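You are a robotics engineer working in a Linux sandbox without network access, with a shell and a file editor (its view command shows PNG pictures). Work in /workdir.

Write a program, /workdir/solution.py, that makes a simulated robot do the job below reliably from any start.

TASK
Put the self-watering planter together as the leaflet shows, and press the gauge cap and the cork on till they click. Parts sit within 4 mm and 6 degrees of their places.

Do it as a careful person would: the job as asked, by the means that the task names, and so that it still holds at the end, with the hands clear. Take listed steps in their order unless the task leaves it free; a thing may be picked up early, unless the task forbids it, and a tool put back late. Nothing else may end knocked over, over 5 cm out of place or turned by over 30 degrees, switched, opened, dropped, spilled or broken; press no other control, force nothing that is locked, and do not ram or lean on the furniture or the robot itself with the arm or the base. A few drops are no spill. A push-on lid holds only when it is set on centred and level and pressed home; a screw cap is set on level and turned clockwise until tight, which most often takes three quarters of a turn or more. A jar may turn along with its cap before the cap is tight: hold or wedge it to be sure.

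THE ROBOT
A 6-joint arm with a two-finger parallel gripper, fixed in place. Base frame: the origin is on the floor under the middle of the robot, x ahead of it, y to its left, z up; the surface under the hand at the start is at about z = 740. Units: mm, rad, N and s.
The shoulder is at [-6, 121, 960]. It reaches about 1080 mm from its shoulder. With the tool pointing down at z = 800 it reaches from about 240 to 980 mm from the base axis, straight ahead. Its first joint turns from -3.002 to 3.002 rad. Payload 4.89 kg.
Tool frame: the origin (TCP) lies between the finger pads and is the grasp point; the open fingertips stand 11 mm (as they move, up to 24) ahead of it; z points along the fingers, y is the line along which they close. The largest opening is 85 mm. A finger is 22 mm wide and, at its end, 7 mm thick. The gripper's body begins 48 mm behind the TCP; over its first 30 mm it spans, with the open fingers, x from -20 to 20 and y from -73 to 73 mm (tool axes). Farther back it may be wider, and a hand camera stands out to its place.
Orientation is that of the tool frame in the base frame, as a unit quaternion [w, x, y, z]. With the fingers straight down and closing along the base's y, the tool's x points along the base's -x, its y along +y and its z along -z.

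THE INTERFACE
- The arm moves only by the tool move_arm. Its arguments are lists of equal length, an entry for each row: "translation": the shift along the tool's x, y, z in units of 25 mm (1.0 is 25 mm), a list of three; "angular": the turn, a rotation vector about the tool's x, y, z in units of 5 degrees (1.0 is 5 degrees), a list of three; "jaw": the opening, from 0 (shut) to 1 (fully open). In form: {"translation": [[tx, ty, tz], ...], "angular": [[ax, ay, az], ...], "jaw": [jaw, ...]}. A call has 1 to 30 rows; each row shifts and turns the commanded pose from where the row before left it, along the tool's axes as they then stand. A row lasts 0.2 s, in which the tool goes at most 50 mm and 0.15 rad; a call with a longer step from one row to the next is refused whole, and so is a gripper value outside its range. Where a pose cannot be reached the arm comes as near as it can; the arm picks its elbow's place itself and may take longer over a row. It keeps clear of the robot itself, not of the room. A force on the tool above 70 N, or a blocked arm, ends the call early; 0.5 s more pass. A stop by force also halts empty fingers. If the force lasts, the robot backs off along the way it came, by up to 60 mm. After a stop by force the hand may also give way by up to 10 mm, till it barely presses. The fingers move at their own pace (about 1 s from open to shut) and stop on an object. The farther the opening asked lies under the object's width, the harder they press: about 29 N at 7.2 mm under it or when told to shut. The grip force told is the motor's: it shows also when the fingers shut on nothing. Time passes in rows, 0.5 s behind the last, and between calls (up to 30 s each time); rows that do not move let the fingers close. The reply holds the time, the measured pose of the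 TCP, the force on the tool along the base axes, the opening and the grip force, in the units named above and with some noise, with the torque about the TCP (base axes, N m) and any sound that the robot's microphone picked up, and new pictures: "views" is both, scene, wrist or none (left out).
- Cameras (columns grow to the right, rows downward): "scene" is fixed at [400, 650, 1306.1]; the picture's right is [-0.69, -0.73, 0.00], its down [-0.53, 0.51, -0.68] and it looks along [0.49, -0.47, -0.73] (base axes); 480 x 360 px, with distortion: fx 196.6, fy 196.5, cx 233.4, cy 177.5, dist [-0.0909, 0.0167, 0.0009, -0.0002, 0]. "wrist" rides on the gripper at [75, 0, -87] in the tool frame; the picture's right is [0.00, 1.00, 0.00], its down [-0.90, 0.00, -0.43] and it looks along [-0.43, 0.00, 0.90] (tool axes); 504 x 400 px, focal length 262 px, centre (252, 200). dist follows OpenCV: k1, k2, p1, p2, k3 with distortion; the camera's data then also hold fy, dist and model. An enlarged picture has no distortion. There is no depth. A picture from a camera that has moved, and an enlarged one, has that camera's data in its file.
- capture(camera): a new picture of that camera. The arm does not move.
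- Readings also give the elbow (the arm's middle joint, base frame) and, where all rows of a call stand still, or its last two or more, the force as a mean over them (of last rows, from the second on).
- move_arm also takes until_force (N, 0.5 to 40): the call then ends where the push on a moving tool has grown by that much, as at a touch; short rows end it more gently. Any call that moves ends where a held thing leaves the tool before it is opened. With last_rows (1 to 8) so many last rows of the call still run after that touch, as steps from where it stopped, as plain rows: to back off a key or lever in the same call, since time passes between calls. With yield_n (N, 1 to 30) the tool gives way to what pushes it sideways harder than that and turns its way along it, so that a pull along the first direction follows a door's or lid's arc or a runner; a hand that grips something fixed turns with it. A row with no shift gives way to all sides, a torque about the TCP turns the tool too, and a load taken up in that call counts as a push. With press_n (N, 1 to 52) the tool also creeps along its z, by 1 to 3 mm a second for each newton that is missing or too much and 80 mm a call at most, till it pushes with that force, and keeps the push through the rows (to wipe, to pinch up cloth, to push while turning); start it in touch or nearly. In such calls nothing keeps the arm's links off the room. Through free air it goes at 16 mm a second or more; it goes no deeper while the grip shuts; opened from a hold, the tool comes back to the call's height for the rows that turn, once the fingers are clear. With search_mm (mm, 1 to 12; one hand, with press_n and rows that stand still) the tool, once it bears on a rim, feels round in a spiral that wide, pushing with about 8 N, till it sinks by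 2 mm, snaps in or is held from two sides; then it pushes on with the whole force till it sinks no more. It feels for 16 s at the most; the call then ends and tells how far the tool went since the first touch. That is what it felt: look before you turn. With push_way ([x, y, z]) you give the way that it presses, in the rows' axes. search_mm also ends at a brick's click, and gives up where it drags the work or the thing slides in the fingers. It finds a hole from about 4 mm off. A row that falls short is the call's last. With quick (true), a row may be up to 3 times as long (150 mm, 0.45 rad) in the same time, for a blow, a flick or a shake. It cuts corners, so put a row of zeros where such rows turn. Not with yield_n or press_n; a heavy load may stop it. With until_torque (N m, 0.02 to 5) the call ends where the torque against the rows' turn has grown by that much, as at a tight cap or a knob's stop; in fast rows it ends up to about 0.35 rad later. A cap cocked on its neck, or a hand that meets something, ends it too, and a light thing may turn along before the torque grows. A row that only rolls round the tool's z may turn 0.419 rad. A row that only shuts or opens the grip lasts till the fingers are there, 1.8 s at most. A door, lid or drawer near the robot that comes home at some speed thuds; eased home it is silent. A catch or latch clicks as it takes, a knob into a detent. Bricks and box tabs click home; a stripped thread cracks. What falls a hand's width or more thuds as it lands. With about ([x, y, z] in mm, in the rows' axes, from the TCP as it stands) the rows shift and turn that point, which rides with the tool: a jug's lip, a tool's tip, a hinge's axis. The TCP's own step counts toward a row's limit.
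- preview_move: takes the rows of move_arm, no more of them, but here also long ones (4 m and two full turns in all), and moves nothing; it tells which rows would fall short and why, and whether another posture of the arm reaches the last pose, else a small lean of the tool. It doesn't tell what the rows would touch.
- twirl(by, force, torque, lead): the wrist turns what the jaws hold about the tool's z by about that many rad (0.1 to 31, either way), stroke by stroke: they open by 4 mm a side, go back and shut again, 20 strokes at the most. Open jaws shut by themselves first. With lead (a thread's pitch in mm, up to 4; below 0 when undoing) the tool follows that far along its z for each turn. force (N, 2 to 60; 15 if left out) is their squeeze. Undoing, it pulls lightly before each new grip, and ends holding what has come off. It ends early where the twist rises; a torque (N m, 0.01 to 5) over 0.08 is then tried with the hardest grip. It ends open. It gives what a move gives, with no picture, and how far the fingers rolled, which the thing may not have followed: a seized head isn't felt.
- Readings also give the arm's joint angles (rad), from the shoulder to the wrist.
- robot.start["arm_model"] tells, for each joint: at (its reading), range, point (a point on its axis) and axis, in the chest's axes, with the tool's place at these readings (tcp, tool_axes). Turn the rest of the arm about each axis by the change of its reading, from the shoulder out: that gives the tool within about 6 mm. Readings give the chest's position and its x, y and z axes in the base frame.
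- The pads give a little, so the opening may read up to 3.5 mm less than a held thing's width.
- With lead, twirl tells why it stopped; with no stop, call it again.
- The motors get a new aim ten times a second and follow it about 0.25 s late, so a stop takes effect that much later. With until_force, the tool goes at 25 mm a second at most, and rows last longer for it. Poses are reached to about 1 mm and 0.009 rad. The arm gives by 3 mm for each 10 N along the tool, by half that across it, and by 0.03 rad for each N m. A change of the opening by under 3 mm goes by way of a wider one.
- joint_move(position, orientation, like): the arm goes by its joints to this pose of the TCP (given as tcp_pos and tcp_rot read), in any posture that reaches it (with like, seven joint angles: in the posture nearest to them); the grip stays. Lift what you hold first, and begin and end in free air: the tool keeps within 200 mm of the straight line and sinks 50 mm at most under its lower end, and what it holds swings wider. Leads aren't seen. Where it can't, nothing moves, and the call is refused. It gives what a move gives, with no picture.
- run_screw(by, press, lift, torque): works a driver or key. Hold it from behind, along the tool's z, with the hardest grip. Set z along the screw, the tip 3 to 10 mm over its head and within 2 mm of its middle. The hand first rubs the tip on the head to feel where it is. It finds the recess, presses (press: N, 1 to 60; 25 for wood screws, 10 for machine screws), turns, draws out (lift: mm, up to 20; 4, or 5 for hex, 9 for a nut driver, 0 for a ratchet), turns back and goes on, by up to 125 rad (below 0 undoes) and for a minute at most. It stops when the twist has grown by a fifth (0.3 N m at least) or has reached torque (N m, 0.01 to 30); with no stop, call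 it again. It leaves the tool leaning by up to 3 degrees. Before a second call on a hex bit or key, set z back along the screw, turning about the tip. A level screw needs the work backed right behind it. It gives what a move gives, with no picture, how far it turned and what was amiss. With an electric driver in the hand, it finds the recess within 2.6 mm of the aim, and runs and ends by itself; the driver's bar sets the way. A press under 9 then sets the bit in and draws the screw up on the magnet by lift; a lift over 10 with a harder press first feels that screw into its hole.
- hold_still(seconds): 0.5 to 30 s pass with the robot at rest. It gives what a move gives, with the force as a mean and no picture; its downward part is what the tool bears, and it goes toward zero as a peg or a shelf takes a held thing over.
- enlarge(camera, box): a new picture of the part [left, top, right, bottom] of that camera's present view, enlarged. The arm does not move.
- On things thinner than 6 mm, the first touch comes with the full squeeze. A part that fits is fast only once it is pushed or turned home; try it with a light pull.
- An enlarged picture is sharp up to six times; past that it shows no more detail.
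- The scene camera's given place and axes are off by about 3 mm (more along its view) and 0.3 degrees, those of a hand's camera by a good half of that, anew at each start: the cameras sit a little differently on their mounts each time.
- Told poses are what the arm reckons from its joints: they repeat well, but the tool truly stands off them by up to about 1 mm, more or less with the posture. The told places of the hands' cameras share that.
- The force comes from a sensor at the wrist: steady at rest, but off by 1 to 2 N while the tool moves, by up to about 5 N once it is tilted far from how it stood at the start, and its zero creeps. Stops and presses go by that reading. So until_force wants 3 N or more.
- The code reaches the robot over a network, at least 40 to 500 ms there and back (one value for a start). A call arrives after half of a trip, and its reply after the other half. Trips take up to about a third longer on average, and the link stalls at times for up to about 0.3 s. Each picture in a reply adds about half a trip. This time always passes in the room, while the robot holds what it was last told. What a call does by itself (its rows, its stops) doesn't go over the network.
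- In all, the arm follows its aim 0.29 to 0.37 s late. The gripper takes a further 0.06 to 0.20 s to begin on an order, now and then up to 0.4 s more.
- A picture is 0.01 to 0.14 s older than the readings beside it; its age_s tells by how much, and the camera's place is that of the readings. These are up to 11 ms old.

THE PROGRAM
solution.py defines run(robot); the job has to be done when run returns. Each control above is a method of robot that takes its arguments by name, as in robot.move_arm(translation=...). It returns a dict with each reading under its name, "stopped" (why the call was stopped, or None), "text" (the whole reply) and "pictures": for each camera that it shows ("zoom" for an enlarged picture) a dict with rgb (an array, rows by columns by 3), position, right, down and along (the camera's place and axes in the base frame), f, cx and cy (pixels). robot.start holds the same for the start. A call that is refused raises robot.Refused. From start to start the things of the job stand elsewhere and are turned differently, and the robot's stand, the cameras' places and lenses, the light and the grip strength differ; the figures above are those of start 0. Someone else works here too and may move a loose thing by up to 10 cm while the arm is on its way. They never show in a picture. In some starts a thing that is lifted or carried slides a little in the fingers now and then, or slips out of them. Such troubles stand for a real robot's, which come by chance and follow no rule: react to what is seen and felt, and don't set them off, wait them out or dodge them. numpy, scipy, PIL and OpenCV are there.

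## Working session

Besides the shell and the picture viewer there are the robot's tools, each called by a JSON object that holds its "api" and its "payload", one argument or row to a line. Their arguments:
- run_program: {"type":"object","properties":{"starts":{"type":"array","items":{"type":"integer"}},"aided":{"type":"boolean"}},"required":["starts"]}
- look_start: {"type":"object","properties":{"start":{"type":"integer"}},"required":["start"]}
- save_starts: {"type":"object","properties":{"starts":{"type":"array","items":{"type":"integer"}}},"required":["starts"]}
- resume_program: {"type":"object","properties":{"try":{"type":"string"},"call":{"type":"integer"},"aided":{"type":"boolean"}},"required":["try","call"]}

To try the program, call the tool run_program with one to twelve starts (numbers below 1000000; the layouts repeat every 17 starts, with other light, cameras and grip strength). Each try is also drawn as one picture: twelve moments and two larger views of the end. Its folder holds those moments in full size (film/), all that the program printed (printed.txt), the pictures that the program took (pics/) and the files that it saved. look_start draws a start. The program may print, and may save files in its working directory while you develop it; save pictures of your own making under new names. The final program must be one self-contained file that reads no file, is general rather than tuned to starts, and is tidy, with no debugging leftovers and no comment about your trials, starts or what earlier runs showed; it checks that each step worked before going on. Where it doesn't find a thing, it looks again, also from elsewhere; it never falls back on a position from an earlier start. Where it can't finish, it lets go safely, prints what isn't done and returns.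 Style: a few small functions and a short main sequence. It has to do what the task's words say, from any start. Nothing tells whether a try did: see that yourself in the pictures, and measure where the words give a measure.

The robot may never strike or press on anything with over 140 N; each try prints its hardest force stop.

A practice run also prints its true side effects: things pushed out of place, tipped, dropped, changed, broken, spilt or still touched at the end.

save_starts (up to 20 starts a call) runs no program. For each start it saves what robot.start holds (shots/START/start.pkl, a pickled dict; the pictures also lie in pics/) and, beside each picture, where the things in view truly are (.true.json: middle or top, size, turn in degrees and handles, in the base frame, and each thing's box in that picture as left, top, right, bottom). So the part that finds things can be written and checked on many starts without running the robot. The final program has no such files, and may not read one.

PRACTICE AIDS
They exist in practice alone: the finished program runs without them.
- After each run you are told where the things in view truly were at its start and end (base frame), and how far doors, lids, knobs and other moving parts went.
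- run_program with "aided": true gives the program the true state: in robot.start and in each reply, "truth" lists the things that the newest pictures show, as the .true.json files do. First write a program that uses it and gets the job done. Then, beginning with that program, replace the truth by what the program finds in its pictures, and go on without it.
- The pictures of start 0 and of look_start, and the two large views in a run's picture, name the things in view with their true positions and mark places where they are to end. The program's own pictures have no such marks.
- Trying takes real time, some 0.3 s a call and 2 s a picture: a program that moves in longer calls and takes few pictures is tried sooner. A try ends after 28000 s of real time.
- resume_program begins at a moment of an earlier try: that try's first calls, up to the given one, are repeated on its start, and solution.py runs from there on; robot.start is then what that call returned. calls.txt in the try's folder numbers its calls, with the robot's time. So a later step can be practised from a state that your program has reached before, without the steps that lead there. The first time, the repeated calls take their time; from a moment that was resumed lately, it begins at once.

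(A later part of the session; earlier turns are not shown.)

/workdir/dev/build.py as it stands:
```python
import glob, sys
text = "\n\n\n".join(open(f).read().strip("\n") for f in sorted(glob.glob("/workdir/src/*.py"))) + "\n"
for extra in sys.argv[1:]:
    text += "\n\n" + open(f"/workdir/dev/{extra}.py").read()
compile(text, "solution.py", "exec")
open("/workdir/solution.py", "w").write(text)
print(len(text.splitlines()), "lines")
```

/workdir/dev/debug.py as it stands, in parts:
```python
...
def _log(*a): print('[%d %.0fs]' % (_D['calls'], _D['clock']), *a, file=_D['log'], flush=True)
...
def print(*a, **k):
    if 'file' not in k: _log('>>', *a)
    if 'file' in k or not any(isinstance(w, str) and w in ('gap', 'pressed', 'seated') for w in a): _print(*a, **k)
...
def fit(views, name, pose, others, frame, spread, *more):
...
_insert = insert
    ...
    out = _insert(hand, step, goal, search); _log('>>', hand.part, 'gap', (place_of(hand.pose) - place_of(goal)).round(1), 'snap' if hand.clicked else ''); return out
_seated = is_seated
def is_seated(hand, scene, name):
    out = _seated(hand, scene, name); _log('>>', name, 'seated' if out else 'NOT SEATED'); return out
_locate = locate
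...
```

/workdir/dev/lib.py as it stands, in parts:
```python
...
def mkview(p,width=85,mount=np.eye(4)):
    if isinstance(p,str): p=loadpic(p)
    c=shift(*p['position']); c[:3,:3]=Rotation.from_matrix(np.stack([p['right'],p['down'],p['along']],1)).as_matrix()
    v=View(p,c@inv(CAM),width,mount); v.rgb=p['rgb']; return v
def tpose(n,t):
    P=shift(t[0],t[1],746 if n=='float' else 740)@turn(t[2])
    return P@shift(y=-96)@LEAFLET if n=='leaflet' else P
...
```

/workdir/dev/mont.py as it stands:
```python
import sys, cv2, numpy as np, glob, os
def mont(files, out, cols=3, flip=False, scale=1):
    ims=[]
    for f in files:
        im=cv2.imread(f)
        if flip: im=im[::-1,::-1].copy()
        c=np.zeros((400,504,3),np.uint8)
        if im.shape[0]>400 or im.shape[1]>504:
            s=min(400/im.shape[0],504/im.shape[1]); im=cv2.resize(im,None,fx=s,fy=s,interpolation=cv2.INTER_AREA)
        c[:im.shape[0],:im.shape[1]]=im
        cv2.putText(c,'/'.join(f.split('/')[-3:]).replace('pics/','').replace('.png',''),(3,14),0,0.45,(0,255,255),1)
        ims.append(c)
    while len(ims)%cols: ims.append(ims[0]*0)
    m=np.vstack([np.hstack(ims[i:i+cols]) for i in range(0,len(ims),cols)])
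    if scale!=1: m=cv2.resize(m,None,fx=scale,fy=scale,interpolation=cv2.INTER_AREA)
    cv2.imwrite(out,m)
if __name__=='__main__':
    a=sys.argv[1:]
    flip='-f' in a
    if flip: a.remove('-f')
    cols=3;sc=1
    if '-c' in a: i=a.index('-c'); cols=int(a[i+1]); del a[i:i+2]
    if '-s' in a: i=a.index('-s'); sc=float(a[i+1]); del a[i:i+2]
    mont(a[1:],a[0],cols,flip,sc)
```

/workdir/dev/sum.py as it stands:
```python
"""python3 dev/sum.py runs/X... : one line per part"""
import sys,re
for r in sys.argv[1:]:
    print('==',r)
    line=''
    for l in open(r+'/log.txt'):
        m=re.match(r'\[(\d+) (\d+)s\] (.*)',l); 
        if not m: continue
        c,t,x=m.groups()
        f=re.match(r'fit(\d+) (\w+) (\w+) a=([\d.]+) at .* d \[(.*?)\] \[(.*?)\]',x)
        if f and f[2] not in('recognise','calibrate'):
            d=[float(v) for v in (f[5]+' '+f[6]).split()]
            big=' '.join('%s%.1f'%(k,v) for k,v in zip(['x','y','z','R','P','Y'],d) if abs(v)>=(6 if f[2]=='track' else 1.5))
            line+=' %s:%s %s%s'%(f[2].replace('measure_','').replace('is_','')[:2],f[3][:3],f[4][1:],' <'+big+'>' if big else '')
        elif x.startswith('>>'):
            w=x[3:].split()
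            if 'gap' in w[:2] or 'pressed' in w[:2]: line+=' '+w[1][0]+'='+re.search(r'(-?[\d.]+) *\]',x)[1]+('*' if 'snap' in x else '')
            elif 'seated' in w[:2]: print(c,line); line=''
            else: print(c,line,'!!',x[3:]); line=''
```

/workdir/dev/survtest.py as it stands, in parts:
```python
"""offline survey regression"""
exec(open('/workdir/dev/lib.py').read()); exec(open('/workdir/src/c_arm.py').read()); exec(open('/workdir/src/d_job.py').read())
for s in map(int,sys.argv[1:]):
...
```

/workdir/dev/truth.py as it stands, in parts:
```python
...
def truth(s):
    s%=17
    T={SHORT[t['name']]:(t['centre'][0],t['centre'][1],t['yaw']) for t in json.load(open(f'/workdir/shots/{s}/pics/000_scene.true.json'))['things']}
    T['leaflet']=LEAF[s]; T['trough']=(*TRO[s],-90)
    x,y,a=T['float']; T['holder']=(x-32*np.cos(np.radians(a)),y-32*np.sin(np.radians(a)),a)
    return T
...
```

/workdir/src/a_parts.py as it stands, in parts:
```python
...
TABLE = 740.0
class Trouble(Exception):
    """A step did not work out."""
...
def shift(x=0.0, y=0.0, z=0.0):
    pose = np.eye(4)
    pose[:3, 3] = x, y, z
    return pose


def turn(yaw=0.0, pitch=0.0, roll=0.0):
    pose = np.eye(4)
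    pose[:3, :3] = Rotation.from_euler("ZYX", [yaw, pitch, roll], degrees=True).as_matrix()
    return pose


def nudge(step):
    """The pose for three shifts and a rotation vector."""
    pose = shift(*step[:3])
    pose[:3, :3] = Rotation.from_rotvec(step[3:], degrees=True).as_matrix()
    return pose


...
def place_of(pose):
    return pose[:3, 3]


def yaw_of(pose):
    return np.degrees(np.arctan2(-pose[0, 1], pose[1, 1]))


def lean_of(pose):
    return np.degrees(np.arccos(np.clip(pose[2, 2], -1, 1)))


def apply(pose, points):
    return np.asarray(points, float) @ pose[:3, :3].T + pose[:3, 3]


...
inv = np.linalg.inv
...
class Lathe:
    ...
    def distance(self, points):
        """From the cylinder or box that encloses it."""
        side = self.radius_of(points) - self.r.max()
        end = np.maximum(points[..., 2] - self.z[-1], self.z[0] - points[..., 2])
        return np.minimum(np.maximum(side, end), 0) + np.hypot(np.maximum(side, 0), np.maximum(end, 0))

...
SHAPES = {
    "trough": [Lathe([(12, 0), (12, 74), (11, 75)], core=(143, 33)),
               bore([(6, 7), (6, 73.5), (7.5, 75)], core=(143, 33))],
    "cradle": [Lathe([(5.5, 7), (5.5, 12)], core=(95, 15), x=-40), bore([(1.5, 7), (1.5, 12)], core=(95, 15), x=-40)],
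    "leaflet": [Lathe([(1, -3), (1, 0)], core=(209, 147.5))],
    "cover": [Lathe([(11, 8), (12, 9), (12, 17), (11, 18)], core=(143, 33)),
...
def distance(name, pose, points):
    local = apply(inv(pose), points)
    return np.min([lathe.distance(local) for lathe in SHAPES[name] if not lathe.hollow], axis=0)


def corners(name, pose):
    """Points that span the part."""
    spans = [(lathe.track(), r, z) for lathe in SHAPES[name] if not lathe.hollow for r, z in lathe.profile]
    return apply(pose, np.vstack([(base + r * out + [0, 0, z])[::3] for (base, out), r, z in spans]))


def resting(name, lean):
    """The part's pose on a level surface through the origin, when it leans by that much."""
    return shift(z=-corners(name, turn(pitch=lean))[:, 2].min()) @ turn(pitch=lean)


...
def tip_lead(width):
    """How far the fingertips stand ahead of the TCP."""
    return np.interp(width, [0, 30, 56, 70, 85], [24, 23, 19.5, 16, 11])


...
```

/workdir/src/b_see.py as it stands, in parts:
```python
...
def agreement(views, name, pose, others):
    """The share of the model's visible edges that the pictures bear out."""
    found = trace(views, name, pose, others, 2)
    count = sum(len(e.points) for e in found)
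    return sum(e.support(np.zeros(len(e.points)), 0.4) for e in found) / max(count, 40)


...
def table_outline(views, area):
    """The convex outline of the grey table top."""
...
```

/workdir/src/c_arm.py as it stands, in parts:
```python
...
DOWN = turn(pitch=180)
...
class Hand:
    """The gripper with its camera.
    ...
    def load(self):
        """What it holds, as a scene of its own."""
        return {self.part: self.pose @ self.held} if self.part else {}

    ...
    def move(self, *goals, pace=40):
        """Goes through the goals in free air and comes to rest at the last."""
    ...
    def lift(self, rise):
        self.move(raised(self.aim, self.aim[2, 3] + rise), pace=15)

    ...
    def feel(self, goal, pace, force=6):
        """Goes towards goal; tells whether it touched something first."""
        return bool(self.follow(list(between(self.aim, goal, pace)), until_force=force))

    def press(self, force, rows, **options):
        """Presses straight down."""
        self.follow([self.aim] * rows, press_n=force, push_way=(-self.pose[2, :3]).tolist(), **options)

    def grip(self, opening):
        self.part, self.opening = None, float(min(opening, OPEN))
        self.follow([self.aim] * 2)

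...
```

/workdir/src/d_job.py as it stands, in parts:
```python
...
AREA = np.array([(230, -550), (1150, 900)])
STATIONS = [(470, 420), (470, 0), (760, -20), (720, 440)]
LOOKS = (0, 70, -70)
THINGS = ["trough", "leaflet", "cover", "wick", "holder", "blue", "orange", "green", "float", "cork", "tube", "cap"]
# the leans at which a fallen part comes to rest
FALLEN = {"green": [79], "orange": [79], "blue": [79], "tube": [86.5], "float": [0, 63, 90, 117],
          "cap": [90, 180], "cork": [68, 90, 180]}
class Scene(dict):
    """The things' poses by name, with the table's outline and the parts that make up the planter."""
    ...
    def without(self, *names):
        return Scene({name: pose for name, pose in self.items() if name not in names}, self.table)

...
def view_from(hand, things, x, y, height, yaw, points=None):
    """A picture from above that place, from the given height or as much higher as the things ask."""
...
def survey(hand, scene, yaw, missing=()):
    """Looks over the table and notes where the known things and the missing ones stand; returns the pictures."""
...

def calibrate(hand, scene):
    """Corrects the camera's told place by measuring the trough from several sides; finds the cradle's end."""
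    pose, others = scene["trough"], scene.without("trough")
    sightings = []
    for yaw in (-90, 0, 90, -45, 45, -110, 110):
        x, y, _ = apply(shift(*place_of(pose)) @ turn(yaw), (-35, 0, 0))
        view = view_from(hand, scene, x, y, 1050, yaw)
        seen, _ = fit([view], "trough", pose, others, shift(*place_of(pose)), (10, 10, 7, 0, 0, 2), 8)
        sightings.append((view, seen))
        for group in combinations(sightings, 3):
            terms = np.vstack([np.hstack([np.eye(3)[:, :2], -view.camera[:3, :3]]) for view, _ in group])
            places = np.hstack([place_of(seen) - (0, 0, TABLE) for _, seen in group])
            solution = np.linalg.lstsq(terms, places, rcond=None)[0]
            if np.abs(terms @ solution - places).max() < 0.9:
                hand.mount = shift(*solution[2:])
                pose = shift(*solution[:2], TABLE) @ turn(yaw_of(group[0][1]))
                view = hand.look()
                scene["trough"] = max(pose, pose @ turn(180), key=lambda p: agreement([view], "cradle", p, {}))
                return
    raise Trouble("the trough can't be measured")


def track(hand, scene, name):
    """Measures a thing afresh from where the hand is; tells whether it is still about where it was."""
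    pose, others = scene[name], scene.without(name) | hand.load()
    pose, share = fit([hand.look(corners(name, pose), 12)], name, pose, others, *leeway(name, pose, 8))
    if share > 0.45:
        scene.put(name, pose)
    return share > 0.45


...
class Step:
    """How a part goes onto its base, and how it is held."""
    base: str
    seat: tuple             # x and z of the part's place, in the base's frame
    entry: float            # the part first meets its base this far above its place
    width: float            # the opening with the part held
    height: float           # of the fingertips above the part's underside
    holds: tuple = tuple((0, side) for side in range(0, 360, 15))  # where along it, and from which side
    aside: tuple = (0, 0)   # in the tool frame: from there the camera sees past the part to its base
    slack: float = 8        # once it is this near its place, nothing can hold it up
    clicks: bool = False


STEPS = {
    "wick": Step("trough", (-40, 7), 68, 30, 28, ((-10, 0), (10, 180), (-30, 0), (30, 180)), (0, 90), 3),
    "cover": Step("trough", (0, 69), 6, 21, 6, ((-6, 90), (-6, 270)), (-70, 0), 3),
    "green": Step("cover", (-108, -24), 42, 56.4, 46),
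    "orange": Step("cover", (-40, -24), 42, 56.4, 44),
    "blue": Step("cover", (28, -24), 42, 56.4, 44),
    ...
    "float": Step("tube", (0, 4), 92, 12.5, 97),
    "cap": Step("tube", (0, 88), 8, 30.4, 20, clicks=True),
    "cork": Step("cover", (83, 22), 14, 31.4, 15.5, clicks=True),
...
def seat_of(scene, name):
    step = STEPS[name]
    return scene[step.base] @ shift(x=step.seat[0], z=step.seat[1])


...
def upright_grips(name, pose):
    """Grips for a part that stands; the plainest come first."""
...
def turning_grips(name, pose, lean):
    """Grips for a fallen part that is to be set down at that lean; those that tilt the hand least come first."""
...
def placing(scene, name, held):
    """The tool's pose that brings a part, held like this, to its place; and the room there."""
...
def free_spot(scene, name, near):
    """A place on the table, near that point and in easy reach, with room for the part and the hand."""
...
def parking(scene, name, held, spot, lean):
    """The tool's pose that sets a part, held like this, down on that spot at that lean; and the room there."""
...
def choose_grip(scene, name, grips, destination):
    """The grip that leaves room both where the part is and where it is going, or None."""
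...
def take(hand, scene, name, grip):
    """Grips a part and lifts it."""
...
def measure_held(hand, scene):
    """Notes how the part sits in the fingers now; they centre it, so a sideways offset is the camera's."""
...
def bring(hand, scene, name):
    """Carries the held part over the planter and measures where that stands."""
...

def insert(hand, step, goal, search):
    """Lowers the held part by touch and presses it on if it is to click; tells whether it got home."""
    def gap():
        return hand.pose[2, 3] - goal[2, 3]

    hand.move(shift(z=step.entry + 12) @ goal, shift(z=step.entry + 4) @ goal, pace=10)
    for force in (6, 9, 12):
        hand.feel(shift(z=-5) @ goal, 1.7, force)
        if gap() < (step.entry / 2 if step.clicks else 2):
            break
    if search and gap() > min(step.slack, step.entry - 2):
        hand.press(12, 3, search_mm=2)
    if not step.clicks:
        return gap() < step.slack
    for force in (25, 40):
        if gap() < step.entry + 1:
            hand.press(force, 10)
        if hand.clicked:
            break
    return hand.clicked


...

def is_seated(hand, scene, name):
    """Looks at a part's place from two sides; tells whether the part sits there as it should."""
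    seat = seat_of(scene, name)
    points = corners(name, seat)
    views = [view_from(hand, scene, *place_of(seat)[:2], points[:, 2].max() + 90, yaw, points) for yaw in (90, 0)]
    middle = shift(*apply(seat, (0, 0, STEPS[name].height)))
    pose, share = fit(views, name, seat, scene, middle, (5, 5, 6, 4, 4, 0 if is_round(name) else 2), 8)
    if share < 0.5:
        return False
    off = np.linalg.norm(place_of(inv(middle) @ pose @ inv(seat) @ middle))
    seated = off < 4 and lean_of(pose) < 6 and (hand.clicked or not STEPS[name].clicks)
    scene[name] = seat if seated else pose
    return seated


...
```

```bash
cd /workdir && ls runs/023_start11/ | grep -E "^r" ; grep -E ">>" runs/023_start11/log.txt | tail -32 | cut -c1-150; python3 dev/mont.py -c 2 -s 1 /tmp/m.png $(ls runs/023_start11/r*cap.jpg | tail -2)
```

```text
r025_tube.jpg
r025_tube.pkl
r026_tube.jpg
r026_tube.pkl
r034_float.jpg
r034_float.pkl
r035_float.jpg
r035_float.pkl
r038_float.jpg
r038_float.pkl
r039_float.jpg
r039_float.pkl
r047_cap.jpg
r047_cap.pkl
r048_cap.jpg
r048_cap.pkl
r049_cap.jpg
r049_cap.pkl
r050_cap.jpg
r050_cap.pkl
r051_cap.jpg
r051_cap.pkl
r052_cap.jpg
r052_cap.pkl
r053_cap.jpg
r053_cap.pkl
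r054_cap.jpg
r054_cap.pkl
r055_cap.jpg
r055_cap.pkl
r056_cap.jpg
r056_cap.pkl
r057_cap.jpg
r057_cap.pkl
r058_cap.jpg
r058_cap.pkl
r059_cap.jpg
r059_cap.pkl
r060_cap.jpg
r060_cap.pkl
r061_cap.jpg
r061_cap.pkl
r062_cap.jpg
r062_cap.pkl
r063_cap.jpg
r063_cap.pkl
r064_cap.jpg
r064_cap.pkl
[91 209s] >> orange seated
[103 236s] >> blue gap [ 0.   0.1 -0. ] 
[109 246s] >> blue seated
[119 266s] >> tube: dropped on purpose
[139 332s] >> located tube [735. -89. 753.] lean 86 truth [729.0, -99.0, 753.0] 87
[167 405s] >> tube gap [-0.3 -0.2  0.4] 
[173 415s] >> tube seated
[182 433s] >> float: dropped on purpose
[200 496s] >> located float [846.  46. 767.] lean 118 truth [842.0, 42.0, 771.0] 117
[233 596s] >> located float [682. -50. 747.] lean 91 truth [678.0, -43.0, 747.0] 90
[260 664s] >> float gap [ 0.8  0.2 -0.7] 
[266 675s] >> float seated
[275 694s] >> cap: dropped on purpose
[293 755s] >> located cap [844. 464. 755.] lean 89 truth [847.0, 459.0, 755.0] 89
[293 755s] >> cap: there is no room to take it
[309 816s] >> located cap [843. 464. 755.] lean 89 truth [847.0, 459.0, 755.0] 89
[309 816s] >> cap: there is no room to take it
[329 883s] >> located cap [844. 464. 755.] lean 89 truth [847.0, 459.0, 755.0] 89
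[329 883s] >> cap: there is no room to take it
[345 946s] >> located cap [844. 464. 755.] lean 89 truth [847.0, 459.0, 755.0] 89
[345 946s] >> cap: there is no room to take it
[360 1007s] >> located cap [844. 464. 756.] lean 89 truth [847.0, 459.0, 755.0] 89
[360 1007s] >> cap: there is no room to take it
[375 1068s] >> located cap [844. 464. 755.] lean 89 truth [847.0, 459.0, 755.0] 89
[375 1068s] >> cap: there is no room to take it
[392 1127s] >> located cap [843. 464. 755.] lean 89 truth [847.0, 459.0, 755.0] 89
[392 1127s] >> cap: there is no room to take it
[409 1191s] >> located cap [843. 464. 755.] lean 89 truth [847.0, 459.0, 755.0] 89
[409 1191s] >> cap: there is no room to take it
[425 1245s] >> located cap [843. 464. 755.] lean 89 truth [847.0, 459.0, 755.0] 89
[425 1245s] >> cap: there is no room to take it
[425 1245s] >> Stopped: the cap could not be put in. Not done: cap, cork.
```

View /tmp/m.png

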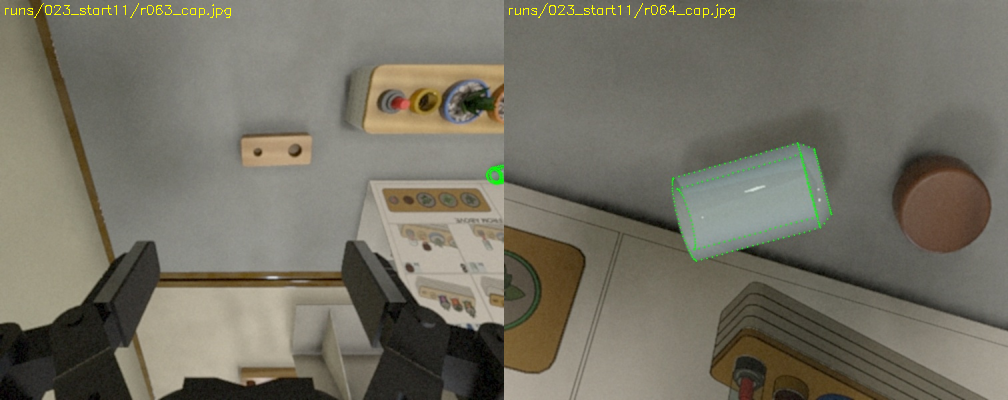

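```bash
cd /workdir && cp -r src /tmp/src_v3 && python3 - <<'EOF'
import re
p='src/d_job.py'; s=open(p).read()
old=s[s.index('def calibrate('):s.index('def track(')]
new='''def sight_trough(hand, scene, yaw, height):
    """Measures the trough from one side: three equations in its place and the camera's shift and tilt."""
    pose, middle = scene["trough"], shift(*place_of(scene["trough"]))
    x, y, _ = apply(middle @ turn(yaw), (-35 * (height > 1000), 0, 0))
    view = view_from(hand, scene, x, y, height, yaw)
    seen, _ = fit([view], "trough", pose, scene.without("trough"), middle, (10, 10, 7, 0, 0, 2), 8)
    axes, ray = view.camera[:3, :3], apply(inv(view.camera) @ seen, (0, 0, 60))
    tilts = np.radians(axes @ np.cross(np.eye(3), ray))
    return np.hstack([np.eye(3)[:, :2], -axes, tilts[:, :2]]), place_of(seen) - (0, 0, TABLE), yaw_of(seen)


def calibrate(hand, scene):
    """Corrects the camera's told place by measuring the trough from far and near; finds the cradle's end."""
    for look in LOOKS:
        sightings = [sight_trough(hand, scene, yaw + look / 4, height) for yaw, height in SIGHTS]
        for group in (sightings, *combinations(sightings, 5)):
            terms, places, yaws = (np.array(column) for column in zip(*group))
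            solution = np.linalg.lstsq(np.vstack(terms), places.ravel(), rcond=None)[0]
            if np.abs(terms @ solution - places).max() < 1.2:
                hand.mount = nudge([*solution[2:], 0])
                pose, view = shift(*solution[:2], TABLE) @ turn(yaws[0]), hand.look()
                scene["trough"] = max(pose, pose @ turn(180), key=lambda p: agreement([view], "cradle", p, {}))
                return
        survey(hand, scene, look)
    raise Trouble("the trough can't be measured")


'''
s=s.replace(old,new)
s=s.replace('''LOOKS = (0, 70, -70)
''','''LOOKS = (0, 70, -70)
SIGHTS = [(-90, 1100), (-90, 880), (0, 880), (0, 1100), (90, 880), (90, 1100)]
''')
old=s[s.index('def insert('):s.index('def is_seated(')]
new='''def insert(hand, step, goal, attempt):
    """Lowers the held part by touch, feeling round for the way in on later attempts; tells whether it got there."""
    def gap():
        return hand.pose[2, 3] - goal[2, 3]

    hand.move(shift(z=step.entry + 12) @ goal, shift(z=step.entry + 4) @ goal, pace=10)
    for force in (6, 9, 12):
        hand.feel(shift(z=-5) @ goal, 1.7, force)
        if gap() < (step.slack if step.clicks else 1.5):
            return True
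    if attempt and gap() > step.slack:
        hand.press(12, 3, search_mm=2)
    return gap() < step.slack + 0.5 * attempt


def press_on_top(hand, scene, name):
    """Presses a part home with the shut fingertips."""
    top = apply(seat_of(scene, name), (0, 0, SHAPES[name][0].z[-1] + tip_lead(0)))
    tool = shift(*top) @ turn(yaw_of(hand.pose)) @ DOWN
    hand.move(shift(z=50) @ tool, pace=15)
    hand.grip(0)
    hand.feel(shift(z=-3) @ tool, 2.5)
    hand.press(45, 10)
    hand.lift(50)


def put_in(hand, scene, name):
    """Takes a standing part to its place, presses it on if it is to click, and lets go of it there."""
    step = STEPS[name]
    grips = upright_grips(name, scene[name])
    take(hand, scene, name, choose_grip(scene, name, grips, lambda held: placing(scene, name, held)))
    for attempt in range(4):
        bring(hand, scene, name)
        hand.move(shift(z=step.entry + 30) @ placing(scene, name, hand.held)[0], pace=25)
        measure_held(hand, scene)
        goal = placing(scene, name, hand.held)[0]
        if insert(hand, step, goal, attempt):
            break
        hand.lift(goal[2, 3] + step.entry + 40 - hand.pose[2, 3])
    else:
        raise Trouble("it won't go in")
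    if step.clicks:
        hand.press(25, 10)
    hand.grip(step.width + 7)
    hand.lift(goal[2, 3] + step.entry + 40 - hand.pose[2, 3])
    if step.clicks and not hand.clicked:
        press_on_top(hand, scene, name)


'''
s=s.replace(old,new)
s=s.replace("(0, 90), 3),","(0, 90), 1.5),").replace("(-70, 0), 3),","(-70, 0), 1.5),")
s=s.replace('''30.4, 20, clicks=True)''','''30.4, 20, slack=5, clicks=True)''')
s=s.replace('''    slack: float = 8        # once it is this near its place, nothing can hold it up''','''    slack: float = 8        # once it is this near its place, it is properly in''')
s=s.replace('''    seated = off < 4 and lean_of(pose) < 6 and (hand.clicked or not STEPS[name].clicks)
''','''    seated = off < 4 and (hand.clicked if STEPS[name].clicks else lean_of(pose) < 6)
''')
open(p,'w').write(s)
p='dev/debug.py'; s=open(p).read()
s=s.replace("def insert(hand, step, goal, search):\n    out = _insert(hand, step, goal, search)","def insert(hand, step, goal, attempt):\n    out = _insert(hand, step, goal, attempt)")
s=s.replace("_seated = is_seated","_top = press_on_top\ndef press_on_top(hand, scene, name):\n    _top(hand, scene, name); _log('>>', name, 'top press', hand.clicked)\n_seated = is_seated")
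s=s.replace("'seated' if out else 'NOT SEATED')","'seated' if out else 'NOT SEATED', 'snap' if hand.clicked else '')")
open(p,'w').write(s)
p='dev/sum.py'; s=open(p).read()
s=s.replace("('recognise','calibrate')","('recognise','calibrate','sight_trough')").replace("print(c,line); line=''\n            else","print(c,line,*w[2:]); line=''\n            else")
open(p,'w').write(s)
EOF
cat > dev/softpress.py <<'EOF'
# practice only: skips the press in the grip, so that the press on top is used
_press = Hand.press
def _p(self, force, rows, **o):
    if force != 25: _press(self, force, rows, **o)
Hand.press = _p
EOF
python3 dev/build.py debug softpress
```

```text
1256 lines
```

{"api": "run_program", "payload": {
  "starts": [22],
  "aided": true
}}

```text
start 22: the program ran to its end; ended at 491 s after 225 calls; force stops 0; side effects: none; picture: runs/027_start22/film.png
truly, at the start (base frame, mm): clay wick middle [482.0, 529.0, 758.0], turned -9.0 degrees; bamboo cover middle [548.0, 189.0, 758.0], turned -41.0 degrees; green potted succulent middle [780.0, 82.0, 795.0], turned 56.0 degrees; orange potted succulent middle [587.0, -16.0, 782.0], turned 34.0 degrees; blue potted succulent middle [695.0, -91.0, 789.0], turned -86.0 degrees; gauge tube middle [883.0, 357.0, 788.0], turned 168.0 degrees; red float middle [909.0, 25.0, 803.0], turned -62.0 degrees; gauge cap middle [632.0, 444.0, 765.0], turned 111.0 degrees; filler cork middle [814.0, 517.0, 755.0], turned 86.0 degrees; gauge holder middle [894.0, 54.0, 758.0], turned -62.0 degrees
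truly, at the end (base frame, mm): bamboo cover middle [771.0, 300.0, 827.0], turned -90.0 degrees; green potted succulent middle [772.0, 408.0, 840.0], turned 85.0 degrees; orange potted succulent middle [771.0, 339.0, 827.0], turned 79.0 degrees; blue potted succulent middle [771.0, 271.0, 834.0], turned -41.0 degrees; gauge tube middle [771.0, 172.0, 805.0], turned -162.0 degrees; red float middle [771.0, 171.0, 818.0], turned -18.0 degrees; gauge cap middle [771.0, 172.0, 871.0], turned 160.0 degrees; filler cork middle [771.0, 217.0, 846.0], turned 71.0 degrees; ceramic trough middle [770.0, 300.0, 777.0], turned -90.0 degrees; gauge holder middle [894.0, 54.0, 758.0], turned -62.0 degrees; planter leaflet middle [1032.0, 420.0, 873.0], turned -89.0 degrees
cover: the fingers missed it
```

```bash
cd /workdir && python3 dev/sum.py runs/027_start22; grep -E "mount|sight_trough" runs/027_start22/log.txt | cut -c1-200; grep -B8 -A8 "fingers missed" runs/027_start22/log.txt | cut -c1-200; grep -B10 "top press" runs/027_start22/log.txt | cut -c1-160
```

```text
== runs/027_start22
42  tr:wic .88 tr:tro .81 he:wic .88 g=-0. se:wic .65 <z-2.7>
49  tr:cov .74 !! cover: the fingers missed it
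64  !! located cover [535. 279. 753.] lean 0 truth [526.0, 286.0, 758.0] 0
82  tr:cov .72 tr:tro .76 he:cov .71 g=0.8 se:cov .71
101  tr:gre .66 tr:cov .67 he:gre .73 g=-0.2 se:gre .77 <R1.9>
119  tr:ora .76 tr:cov .66 he:ora .76 g=-0.4 se:ora .75
138  tr:blu .71 tr:cov .69 he:blu .75 g=-0. se:blu .79
157  tr:tub .71 tr:cov .69 he:tub .77 g=-0.2 se:tub .71
176  tr:flo .78 tr:cov .69 he:flo .76 g=-1.2 se:flo .75
196  tr:cap .69 tr:cov .66 he:cap .69 g=1.4 !! cap top press True
200  se:cap .72 snap
220  tr:cor .76 tr:cov .67 he:cor .75 g=4.3 !! cork top press True
224  se:cor .91 snap
[11 40s] fit001 sight_trough trough a=0.77 at [774.1 298.5 737.9] yaw 90.2 d [ 2.2 -4.7 -2.1] [0.  0.  0.2] err [ 4.13 -1.51] dz -2.1
[14 44s] fit002 sight_trough trough a=0.83 at [773.  298.2 738.4] yaw 90.2 d [ 1.1 -5.  -1.6] [0.  0.  0.1] err [ 3.05 -1.82] dz -1.6
[16 49s] fit003 sight_trough trough a=0.78 at [771.2 302.5 738.8] yaw 90.2 d [-0.7 -0.8 -1.2] [0.  0.  0.2] err [1.23 2.47] dz -1.2
[18 52s] fit004 sight_trough trough a=0.79 at [772.3 302.7 738.7] yaw 90.1 d [ 0.4 -0.5 -1.3] [0. 0. 0.] err [2.32 2.74] dz -1.3
[20 56s] fit005 sight_trough trough a=0.79 at [767.9 301.6 738.3] yaw 90.1 d [-4.  -1.6 -1.7] [0.  0.  0.1] err [-2.08  1.61] dz -1.7
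[22 59s] fit006 sight_trough trough a=0.78 at [768.4 300.9 739. ] yaw 90.3 d [-3.6 -2.4 -1. ] [0.  0.  0.2] err [-1.61  0.88] dz -1.0
[23 59s] mount [-2.35 -0.53 -1.9 ] [ 0.01 -0.08  0.  ] trough [770.73 299.81 740.  ] -89.77395636978665
[44 105s] fit011 track cover a=0.74 at [548.6 188.9 740. ] yaw -41.3 d [ 0.4 -3.8  0. ] [0.  0.  0.1] err [ 0.64 -0.15] dz 0.0
[45 107s]    truth cover [548.0, 189.0, 758.0] -> [534.0, 250.0, 758.0] -43.0 0 [740.0, 776.0]
[45 107s]       mv 2  [544.4, 193.1, 814.0] F [0.5, -0.8, -0.6] w 40.8   
[46 110s]    truth cover [534.0, 250.0, 758.0] -> [526.0, 286.0, 758.0] -42.0 0 [740.0, 776.0]
[46 110s]       mv 9 {'until_force': 6} [544.3, 193.2, 769.6] F [0.2, -0.4, -0.6] w 40.8   
[47 112s]       mv 2  [544.3, 193.2, 769.5] F [0.2, -0.5, -0.4] w 0.0   
[48 113s]       mv 2  [544.3, 193.2, 769.5] F [0.0, -0.9, -0.1] w 40.8   
[49 115s]       mv 7  [543.9, 193.1, 844.7] F [-0.2, -0.3, -0.4] w 40.8   
[49 115s] >> cover: the fingers missed it
[50 118s]       mv 9  [544.3, 193.5, 1130.3] F [0.5, -0.1, -1.1] w 40.8   
[51 121s]       mv 10  [470.4, 420.2, 1129.8] F [0.3, -1.0, -0.3] w 85.3   
[53 125s]       mv 14  [469.9, -0.0, 1130.1] F [0.4, 0.1, -0.7] w 85.3   
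[55 128s]       mv 11  [759.7, -19.3, 1130.0] F [0.1, -1.1, -0.6] w 85.3   
[57 132s]       mv 15  [718.9, 440.3, 1130.0] F [0.1, -1.2, -0.2] w 85.3   
[58 132s]    recog trough 4 (array([770., 297., 790.]), 0, np.float32(0.68)) 3.6s
[58 132s]    recog leaflet 4 (array([1012.,  426.,  874.]), 62, np.float32(0.67)) 3.3s
[58 132s]    recog holder 4 (array([896.,  55., 764.]), 0, np.float32(0.76)) 4.5s
[188 417s]       mv 11 {'until_force': 6} [771.2, 170.9, 890.2] F [1.4, 0.0, 1.3] w 30.4  stopped in row 10: the force on the tool changed by as much as was ask
[188 417s] >> cap gap [ 0.2 -0.5  1.4] 
[189 419s]       mv 2  [771.2, 170.9, 890.2] F [1.1, 0.0, 0.0] w 37.7   
[190 420s]       mv 5  [771.1, 171.7, 936.8] F [0.8, -0.3, -1.2] w 37.7   
[191 422s]       mv 4  [770.8, 171.9, 969.9] F [0.4, -0.3, -1.0] w 37.7   
[192 424s]       mv 2  [770.9, 171.8, 969.9] F [0.8, -0.1, -1.0] w 0.0   
[193 429s]       mv 22 {'until_force': 6} [771.2, 171.7, 921.6] F [0.4, 0.1, 0.9] w 0.0  stopped in row 22: the force on the tool changed by as much as was aske
[194 432s]       mv 10 {'press_n': 45} [771.3, 171.7, 920.0] F [-6.4, 0.3, 46.7] w 0.0 snap  
[195 433s]       mv 5  [772.1, 171.9, 946.2] F [0.1, -0.2, -0.3] w 0.0   
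[196 435s]       mv 3  [770.6, 171.5, 970.4] F [0.6, 0.1, -0.3] w 0.0   
[196 435s] >> cap top press True
--
[213 466s]       mv 2  [771.2, 213.5, 876.3] F [0.7, -0.3, -0.2] w 38.7   
[214 468s]       mv 5  [771.0, 213.6, 926.4] F [-0.1, 0.3, -0.3] w 38.7   
[215 469s]       mv 3  [770.8, 216.1, 934.0] F [1.3, 0.2, -0.2] w 38.7   
[216 471s]       mv 2  [770.8, 216.1, 934.0] F [0.7, 0.0, -0.1] w 0.0   
[217 476s]    truth cork [771.0, 216.0, 851.0] -> [771.0, 217.0, 850.0] 71.0 1 [835.0, 865.0]
[217 476s]       mv 22 {'until_force': 6} [771.0, 216.5, 889.1] F [1.2, -0.8, -0.2] w 0.0  stopped in row 22: the force on the tool changed by as much as was as
[218 479s]    truth cork [771.0, 217.0, 850.0] -> [771.0, 217.0, 845.0] 71.0 0 [831.0, 860.0]
[218 479s]       mv 10 {'press_n': 45} [770.5, 216.7, 884.0] F [-11.2, 0.4, 44.5] w 0.0 snap  
[219 480s]       mv 5  [771.5, 216.0, 910.6] F [0.6, -0.5, -0.8] w 0.0   
[220 482s]       mv 3  [770.4, 216.8, 933.7] F [0.1, -0.5, 0.0] w 0.0   
[220 482s] >> cork top press True
```

```bash
cd /workdir && grep -B14 ">> cork gap" runs/027_start22/log.txt | cut -c1-200; grep -E "is_seated|measure_held" runs/027_start22/log.txt | cut -c1-200;  python3 dev/mont.py -c 2 -s 1 /tmp/m.png runs/027_start22/f*is_seated_wick.jpg runs/027_start22/f*is_seated_cork.jpg
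```

```text
[204 450s]       mv 10 {'until_force': 6} [814.0, 514.3, 780.2] F [0.8, -0.2, 0.4] w 51.2   
[205 452s]       mv 2  [813.9, 514.4, 780.4] F [0.4, -0.1, 0.6] w 31.2   
[206 454s]    truth cork [813.0, 517.0, 755.0] -> [814.0, 517.0, 804.0] 86.0 1 [789.0, 819.0]
[206 454s]       mv 5  [814.2, 514.4, 829.8] F [-0.1, 0.3, -0.2] w 31.2   
[207 457s]    truth cork [814.0, 517.0, 804.0] -> [771.0, 217.0, 979.0] 71.0 1 [964.0, 993.0]
[207 457s]       mv 14  [771.0, 214.3, 1004.4] F [0.5, -0.6, 0.2] w 31.2   
[208 457s] fit041 track cover a=0.67 at [771.2 299.2 809. ] yaw -90.0 d [ 0.2  0.2 -0. ] [ 0.  0. -0.] err [ 1.17 -0.81] dz -0.0
[209 460s]    truth cork [771.0, 217.0, 979.0] -> [771.0, 217.0, 889.0] 71.0 1 [874.0, 904.0]
[209 460s]       mv 5  [771.3, 214.3, 914.9] F [0.1, 0.7, 0.6] w 31.2   
[210 460s] fit042 measure_held cork a=0.75 at [771.6 217.2 873.9] yaw -14.9 d [-0.3 -0.3  1.4] [ 0.  -0.2 -0. ] err [0.58 0.15] dz -0.1
[211 462s]    truth cork [771.0, 217.0, 889.0] -> [771.0, 216.0, 865.0] 71.0 1 [850.0, 879.0]
[211 462s]       mv 4  [771.5, 213.4, 890.1] F [0.4, 0.0, 0.8] w 31.2   
[212 465s]    truth cork [771.0, 216.0, 865.0] -> [771.0, 216.0, 851.0] 71.0 3 [835.0, 866.0]
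[212 465s]       mv 14 {'until_force': 6} [771.3, 213.4, 876.3] F [1.2, 0.0, 0.3] w 31.2  stopped in row 12: the force on the tool changed by as much as was asked; the commanded po 
[212 465s] >> cork gap [ 0.1 -0.   4.3] 
[33 79s] fit009 measure_held wick a=0.88 at [770.8 339.2 844.5] yaw -89.8 d [ 0.8 -0.2  0.4] [-0.   0.2 -0.1] err [ 0.82 -0.69] dz 0.9
[42 102s] fit010 is_seated wick a=0.65 at [772.1 340.4 744.3] yaw -89.8 d [ 1.1  0.5 -2.7] [-0.6 -0.7  0. ] err [ 0.89 -0.42] dz -2.9
[74 181s] fit014 measure_held cover a=0.71 at [770.1 299.5 846. ] yaw -89.3 d [ 0.3 -0.4 -0.7] [ 0.  -0.3 -0.3] err [-0.05 -0.51] dz 1.4
[82 197s] fit015 is_seated cover a=0.71 at [771.  299.8 809.1] yaw -89.9 d [0.6 0.2 0.1] [ 0.1 -0.5 -0.1] err [ 0.82 -0.23] dz -0.4
[92 216s] fit018 measure_held green a=0.73 at [772.1 407.5 856.3] yaw 30.0 d [-0.3 -0.1  0.2] [ 0.2 -0.2 -0. ] err [-0.32 -0.75] dz 0.1
[101 236s] fit019 is_seated green a=0.77 at [772.2 409.6 783.7] yaw -90.0 d [ 0.8  0.6 -1.4] [ 1.9 -0.  -0. ] err [ 0.2  -0.29] dz -2.0
[111 254s] fit022 measure_held orange a=0.76 at [772.4 340.1 856.3] yaw 45.0 d [-0.1 -0.2  1. ] [ 0.1 -0.4  0. ] err [ 0.25 -0.24] dz -0.9
[119 273s] fit023 is_seated orange a=0.75 at [772.1 339.5 783.7] yaw -90.1 d [ 0.6 -0.3 -1.3] [ 0.4 -0.3 -0. ] err [0.94 0.18] dz -1.5
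[130 293s] fit026 measure_held blue a=0.75 at [772.3 271.6 856. ] yaw 44.8 d [-0.1 -0.1  0.3] [ 0.1 -0.2 -0. ] err [-0.02 -0.68] dz -0.2
[138 312s] fit027 is_seated blue a=0.79 at [771.4 270.9 783.6] yaw -90.1 d [-0.  -0.4 -1.4] [-0.1 -0.   0. ] err [0.36 0.05] dz -1.4
[148 329s] fit030 measure_held tube a=0.77 at [771.  171.9 855.9] yaw 30.1 d [-0.3 -0.2  1.4] [-0.5 -0.2 -0. ] err [ 0.38 -0.4 ] dz -0.2
[157 352s] fit031 is_seated tube a=0.71 at [772.4 172.8 755.6] yaw -90.0 d [ 0.5  1.1 -1.4] [ 0.2 -0.6  0. ] err [ 0.84 -0.39] dz -1.5
[167 369s] fit034 measure_held float a=0.76 at [772.1 171.  881.3] yaw 45.0 d [ 0.6 -0.3  1.4] [ 0.1 -0.3 -0. ] err [0.82 0.71] dz -0.8
[176 395s] fit035 is_seated float a=0.75 at [772.1 171.  760.2] yaw -89.9 d [-0.5 -1.  -0.8] [ 0.3 -0.7 -0. ] err [1.38 0.61] dz -0.9
[186 412s] fit038 measure_held cap a=0.69 at [771.  170.5 882. ] yaw 45.0 d [-0.1 -0.3  0.9] [ 0.1 -0.1 -0. ] err [-0.08 -0.52] dz -0.1
[200 440s] fit039 is_seated cap a=0.72 at [771.3 171.4 844.1] yaw -90.0 d [ 0.3  0.1 -0.9] [-0.1  0.1 -0. ] err [ 0.34 -0.53] dz -0.9
[210 460s] fit042 measure_held cork a=0.75 at [771.6 217.2 873.9] yaw -14.9 d [-0.3 -0.3  1.4] [ 0.  -0.2 -0. ] err [0.58 0.15] dz -0.1
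[224 488s] fit043 is_seated cork a=0.91 at [771.4 216.9 830.8] yaw -90.0 d [ 0.3  0.7 -0.2] [-0.2  0.4  0. ] err [ 0.46 -0.08] dz -0.3
```

View /tmp/m.png

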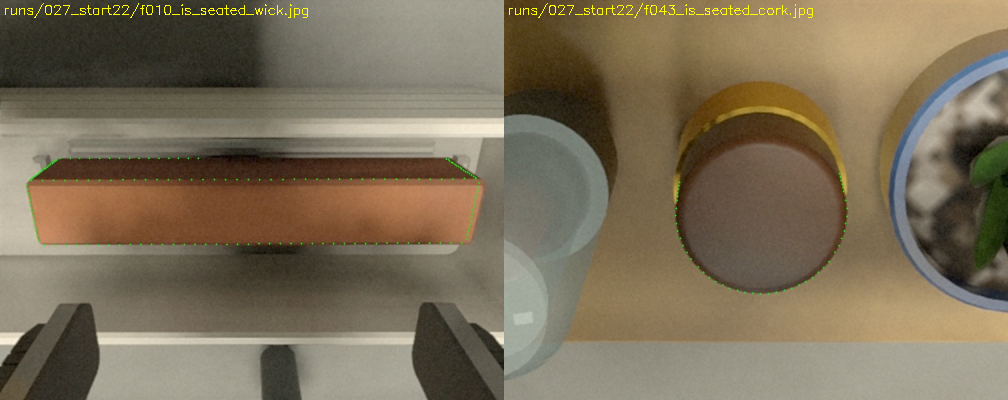

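```bash
cd /workdir && cat dev/lib.py dev/truth.py dev/survtest.py; ls shots | head -30; python3 dev/truth.py | head -30
```

```text
import json, glob, time, pickle, sys
exec(open('/workdir/src/a_parts.py').read()); exec(open('/workdir/src/b_see.py').read()); exec(open('/workdir/dev/truth.py').read())
np.set_printoptions(suppress=True,precision=2,linewidth=200)
CAM=np.eye(4); CAM[:3,:3]=Rotation.from_matrix(np.array([[0,1,0],[-.9032,0,-.4293],[-.4293,0,.9032]]).T).as_matrix(); CAM[:3,3]=[75,0,-86.5]
def loadpic(f):
    p=json.load(open(f.replace('.png','.json'))); p['rgb']=cv2.imread(f)[:,:,::-1].copy(); return p
def mkview(p,width=85,mount=np.eye(4)):
    if isinstance(p,str): p=loadpic(p)
    c=shift(*p['position']); c[:3,:3]=Rotation.from_matrix(np.stack([p['right'],p['down'],p['along']],1)).as_matrix()
    v=View(p,c@inv(CAM),width,mount); v.rgb=p['rgb']; return v
def tpose(n,t):
    P=shift(t[0],t[1],746 if n=='float' else 740)@turn(t[2])
    return P@shift(y=-96)@LEAFLET if n=='leaflet' else P
def overlay(v,scene,names=None,sc=2,gam=.7):
    im=np.clip((v.rgb[:,:,::-1]/255.)**gam*255,0,255).astype(np.uint8); im[v.free==0,0]+=40
    im=cv2.resize(im,None,fx=sc,fy=sc,interpolation=cv2.INTER_CUBIC)
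    for n in names or scene:
        P,_=visible_edges(v,n,scene[n],scene)
        for u,w in (v.pixels(apply(scene[n],P))+.5)*sc-.5:
            cv2.circle(im,(int(round(u)),int(round(w))),1,(0,255,0),-1)
    return im
import json, glob, numpy as np
LEAF={0:(1034,422,-86),1:(971,382,-90),2:(899,234,-88),3:(951,339,-104),4:(938,265,-95),5:(1032,420,-89),6:(879,317,-80),7:(939,205,-91),8:(911,434,-90),9:(960,379,-88),10:(1044,218,-87),11:(968,417,-90),12:(1033,414,-88),13:(969,363,-93),14:(1070,361,-97),15:(987,262,-86),16:(955,283,-90)}
TRO={0:(770,300),1:(720,200),2:(670,150),3:(720,250),4:(670,250),5:(770,300),6:(670,150),7:(670,200),8:(670,300),9:(770,250),10:(770,200),11:(720,300),12:(770,300),13:(720,250),14:(820,200),15:(720,200),16:(670,200)}
SHORT={'clay wick':'wick','bamboo cover':'cover','green potted succulent':'green','orange potted succulent':'orange','blue potted succulent':'blue','gauge tube':'tube','red float':'float','gauge cap':'cap','filler cork':'cork','ceramic trough':'trough','gauge holder':'holder','planter leaflet':'leaflet'}
def truth(s):
    s%=17
    T={SHORT[t['name']]:(t['centre'][0],t['centre'][1],t['yaw']) for t in json.load(open(f'/workdir/shots/{s}/pics/000_scene.true.json'))['things']}
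    T['leaflet']=LEAF[s]; T['trough']=(*TRO[s],-90)
    x,y,a=T['float']; T['holder']=(x-32*np.cos(np.radians(a)),y-32*np.sin(np.radians(a)),a)
    return T
def rundir(s): return f'/workdir/runs/{"006" if s<9 else "007"}_start{s}'
"""offline survey regression"""
exec(open('/workdir/dev/lib.py').read()); exec(open('/workdir/src/c_arm.py').read()); exec(open('/workdir/src/d_job.py').read())
for s in map(int,sys.argv[1:]):
    r=glob.glob(f'/workdir/runs/00[67]_start{s}')[0]
    V=[mkview(f) for f in sorted(glob.glob(r+'/pics/*wrist.png'))[1:5]]
    T=truth(s); sc=Scene(); sc.table=table_outline(V,AREA); t=time.time(); out=[]
    for n in THINGS:
        p=recognise(V,n,[sc.standing(n)],sc,sc.table,AREA)
        if p is None: out.append(n+':NONE'); continue
        sc[n]=p
        if n in T:
            e=np.linalg.norm(place_of(p)[:2]-place_of(tpose(n,T[n]))[:2]); dy=0 if is_round(n) else wrap(yaw_of(p)-T[n][2])
            if n in('trough','wick'): dy=wrap(2*dy)/2
            if e>(15 if n=='leaflet' else 6) or abs(dy)>3: out.append('%s:%.0f/%.0f'%(n,e,dy))
    print(s,out,'%.0fs'%(time.time()-t),flush=True)
0
1
10
11
12
13
14
15
16
2
3
4
5
6
7
8
9
```

```bash
cd /workdir && cat > dev/fallsim.py <<'EOF'
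"""how often a fallen part can be gripped: python3 dev/fallsim.py seed n"""
exec(open('/workdir/dev/lib.py').read()); exec(open('/workdir/src/c_arm.py').read()); exec(open('/workdir/src/d_job.py').read())
import os
def tables():
    f='/workdir/dev/tables.pkl'
    if not os.path.exists(f):
        T={}
        for s in range(17):
            r=glob.glob(f'/workdir/runs/00[67]_start{s}')[0]
            T[s]=table_outline([mkview(f) for f in sorted(glob.glob(r+'/pics/*wrist.png'))[1:5]],AREA)
        pickle.dump(T,open(f,'wb'))
    return pickle.load(open(f,'rb'))
def scene_for(s,name):
    T=truth(s); sc=Scene({n:tpose(n,t) for n,t in T.items()},tables()[s])
    for n in STEPS:
        if n==name: break
        sc[n]=seat_of(sc,n); sc.planter.append(n)
    return sc
def gap(sc,name,p):
    pts=corners(name,p); pts=np.vstack([pts,(pts+pts.mean(0))/2])
    return min(distance(o,a,pts).min() for o,a in sc.items() if o!=name)
def fallen(rng,s,name):
    sc=scene_for(s,name); home=place_of(sc[name])
    while True:
        lean=rng.choice({'float':[90],'cap':[90,90,90,90,180],'cork':[68,68,90,180]}.get(name,FALLEN[name]))
        rest=resting(name,lean); rest=shift(*-corners(name,rest).mean(0)[:2])@rest
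        p=shift(*(home[:2]+rng.normal(0,40,2)),TABLE)@turn(rng.uniform(0,360))@rest
        if gap(sc,name,p)>0: break
    d=p[:3,1]*rng.choice([-2,2])
    for k in range(int(rng.uniform(0,{'cap':100,'tube':50}.get(name,25))) if lean!=180 else 0):
        if gap(sc,name,shift(*d)@p)<0: break
        p=shift(*d)@p
    sc[name]=p
    return sc
def cases(seed,n):
    rng=np.random.default_rng(seed)
    for k in range(n):
        for name in ('green','blue','tube','float','cap','cork'):
            s=int(rng.integers(17)); yield s,name,fallen(rng,s,name)
if __name__=='__main__':
    res={}
    for s,name,sc in cases(int(sys.argv[1]),int(sys.argv[2])):
        spot=free_spot(sc,name,place_of(sc[name])); out='none'
        for lean in (0,90):
            g=choose_grip(sc,name,turning_grips(name,sc[name],lean),lambda held: parking(sc,name,held,spot,lean))
            if g is not None: out=lean; break
        res.setdefault(name,[]).append(out)
        if out=='none': print(s,name,corners(name,sc[name]).mean(0).round(),'lean %.0f yaw %.0f gap %.0f'%(lean_of(sc[name]),yaw_of(sc[name]),gap(sc,name,sc[name])),flush=True)
    for n,r in res.items(): print(n,{k:r.count(k) for k in (0,90,'none')})
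EOF
export OMP_NUM_THREADS=1; python3 -c "
import sys; sys.argv=['x']; __name__='y'
exec(open('dev/fallsim.py').read()); tables()"; time (python3 dev/fallsim.py 1 20 > /tmp/f1.txt & python3 dev/fallsim.py 2 20 > /tmp/f2.txt; wait); cat /tmp/f1.txt /tmp/f2.txt
```

```text
14 tube [967. -22. 755.] lean 86 yaw -76 gap 4
11 cork [803. 516. 753.] lean 180 yaw 137 gap 50
11 cap [807. 357. 759.] lean 180 yaw -111 gap 26
6 cap [668. 421. 755.] lean 90 yaw -70 gap 1
1 blue [648. 242. 770.] lean 79 yaw 71 gap 0
11 cap [789. 397. 755.] lean 90 yaw 76 gap 0
2 float [ 740. -151.  747.] lean 90 yaw 104 gap 0
6 cap [877. 545. 755.] lean 90 yaw -85 gap 94
11 float [757.   1. 747.] lean 90 yaw 92 gap 18
5 float [878.  13. 747.] lean 90 yaw -62 gap 1
9 tube [920. 150. 755.] lean 86 yaw -174 gap 8
15 float [833. -58. 747.] lean 90 yaw 78 gap 0
2 float [ 752. -200.  747.] lean 90 yaw 106 gap 2
14 float [1097.  -69.  747.] lean 90 yaw 47 gap 78
green {0: 19, 90: 1, 'none': 0}
blue {0: 19, 90: 0, 'none': 1}
tube {0: 15, 90: 3, 'none': 2}
float {0: 13, 90: 1, 'none': 6}
cap {0: 8, 90: 8, 'none': 4}
cork {0: 11, 90: 8, 'none': 1}
8 cap [699. 473. 755.] lean 90 yaw 146 gap 2
8 cork [683. 488. 756.] lean 68 yaw -139 gap 13
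4 blue [775. -40. 770.] lean 79 yaw 164 gap 1
16 cap [730. 353. 755.] lean 90 yaw 92 gap 1
0 cork [854. 613. 756.] lean 68 yaw -63 gap 51
8 float [658.  10. 747.] lean 90 yaw -95 gap 5
15 tube [688.   9. 755.] lean 86 yaw -10 gap 23
13 cap [738. 433. 755.] lean 90 yaw 24 gap 1
2 green [583. -74. 771.] lean 79 yaw -128 gap 23
0 cork [814. 656. 756.] lean 68 yaw 155 gap 94
6 float [ 707. -112.  747.] lean 90 yaw -29 gap 0
11 cork [827. 586. 756.] lean 90 yaw -80 gap 28
2 green [593.   1. 771.] lean 79 yaw 124 gap 0
14 green [786. -93. 771.] lean 79 yaw -43 gap 17
14 tube [949. -24. 755.] lean 86 yaw 50 gap 0
12 float [875.  -7. 747.] lean 90 yaw 116 gap 7
11 cork [730. 476. 753.] lean 180 yaw 56 gap 6
1 tube [785. -23. 755.] lean 86 yaw 159 gap 28
1 float [748. -97. 747.] lean 90 yaw 122 gap 1
16 float [710.   2. 747.] lean 90 yaw 151 gap 0
2 cap [613. 300. 755.] lean 90 yaw 63 gap 1
green {0: 17, 90: 0, 'none': 3}
blue {0: 19, 90: 0, 'none': 1}
tube {0: 15, 90: 2, 'none': 3}
float {0: 12, 90: 3, 'none': 5}
cap {0: 11, 90: 5, 'none': 4}
cork {0: 7, 90: 8, 'none': 5}
real	0m18.015s
user	0m35.584s
sys	0m0.068s
```

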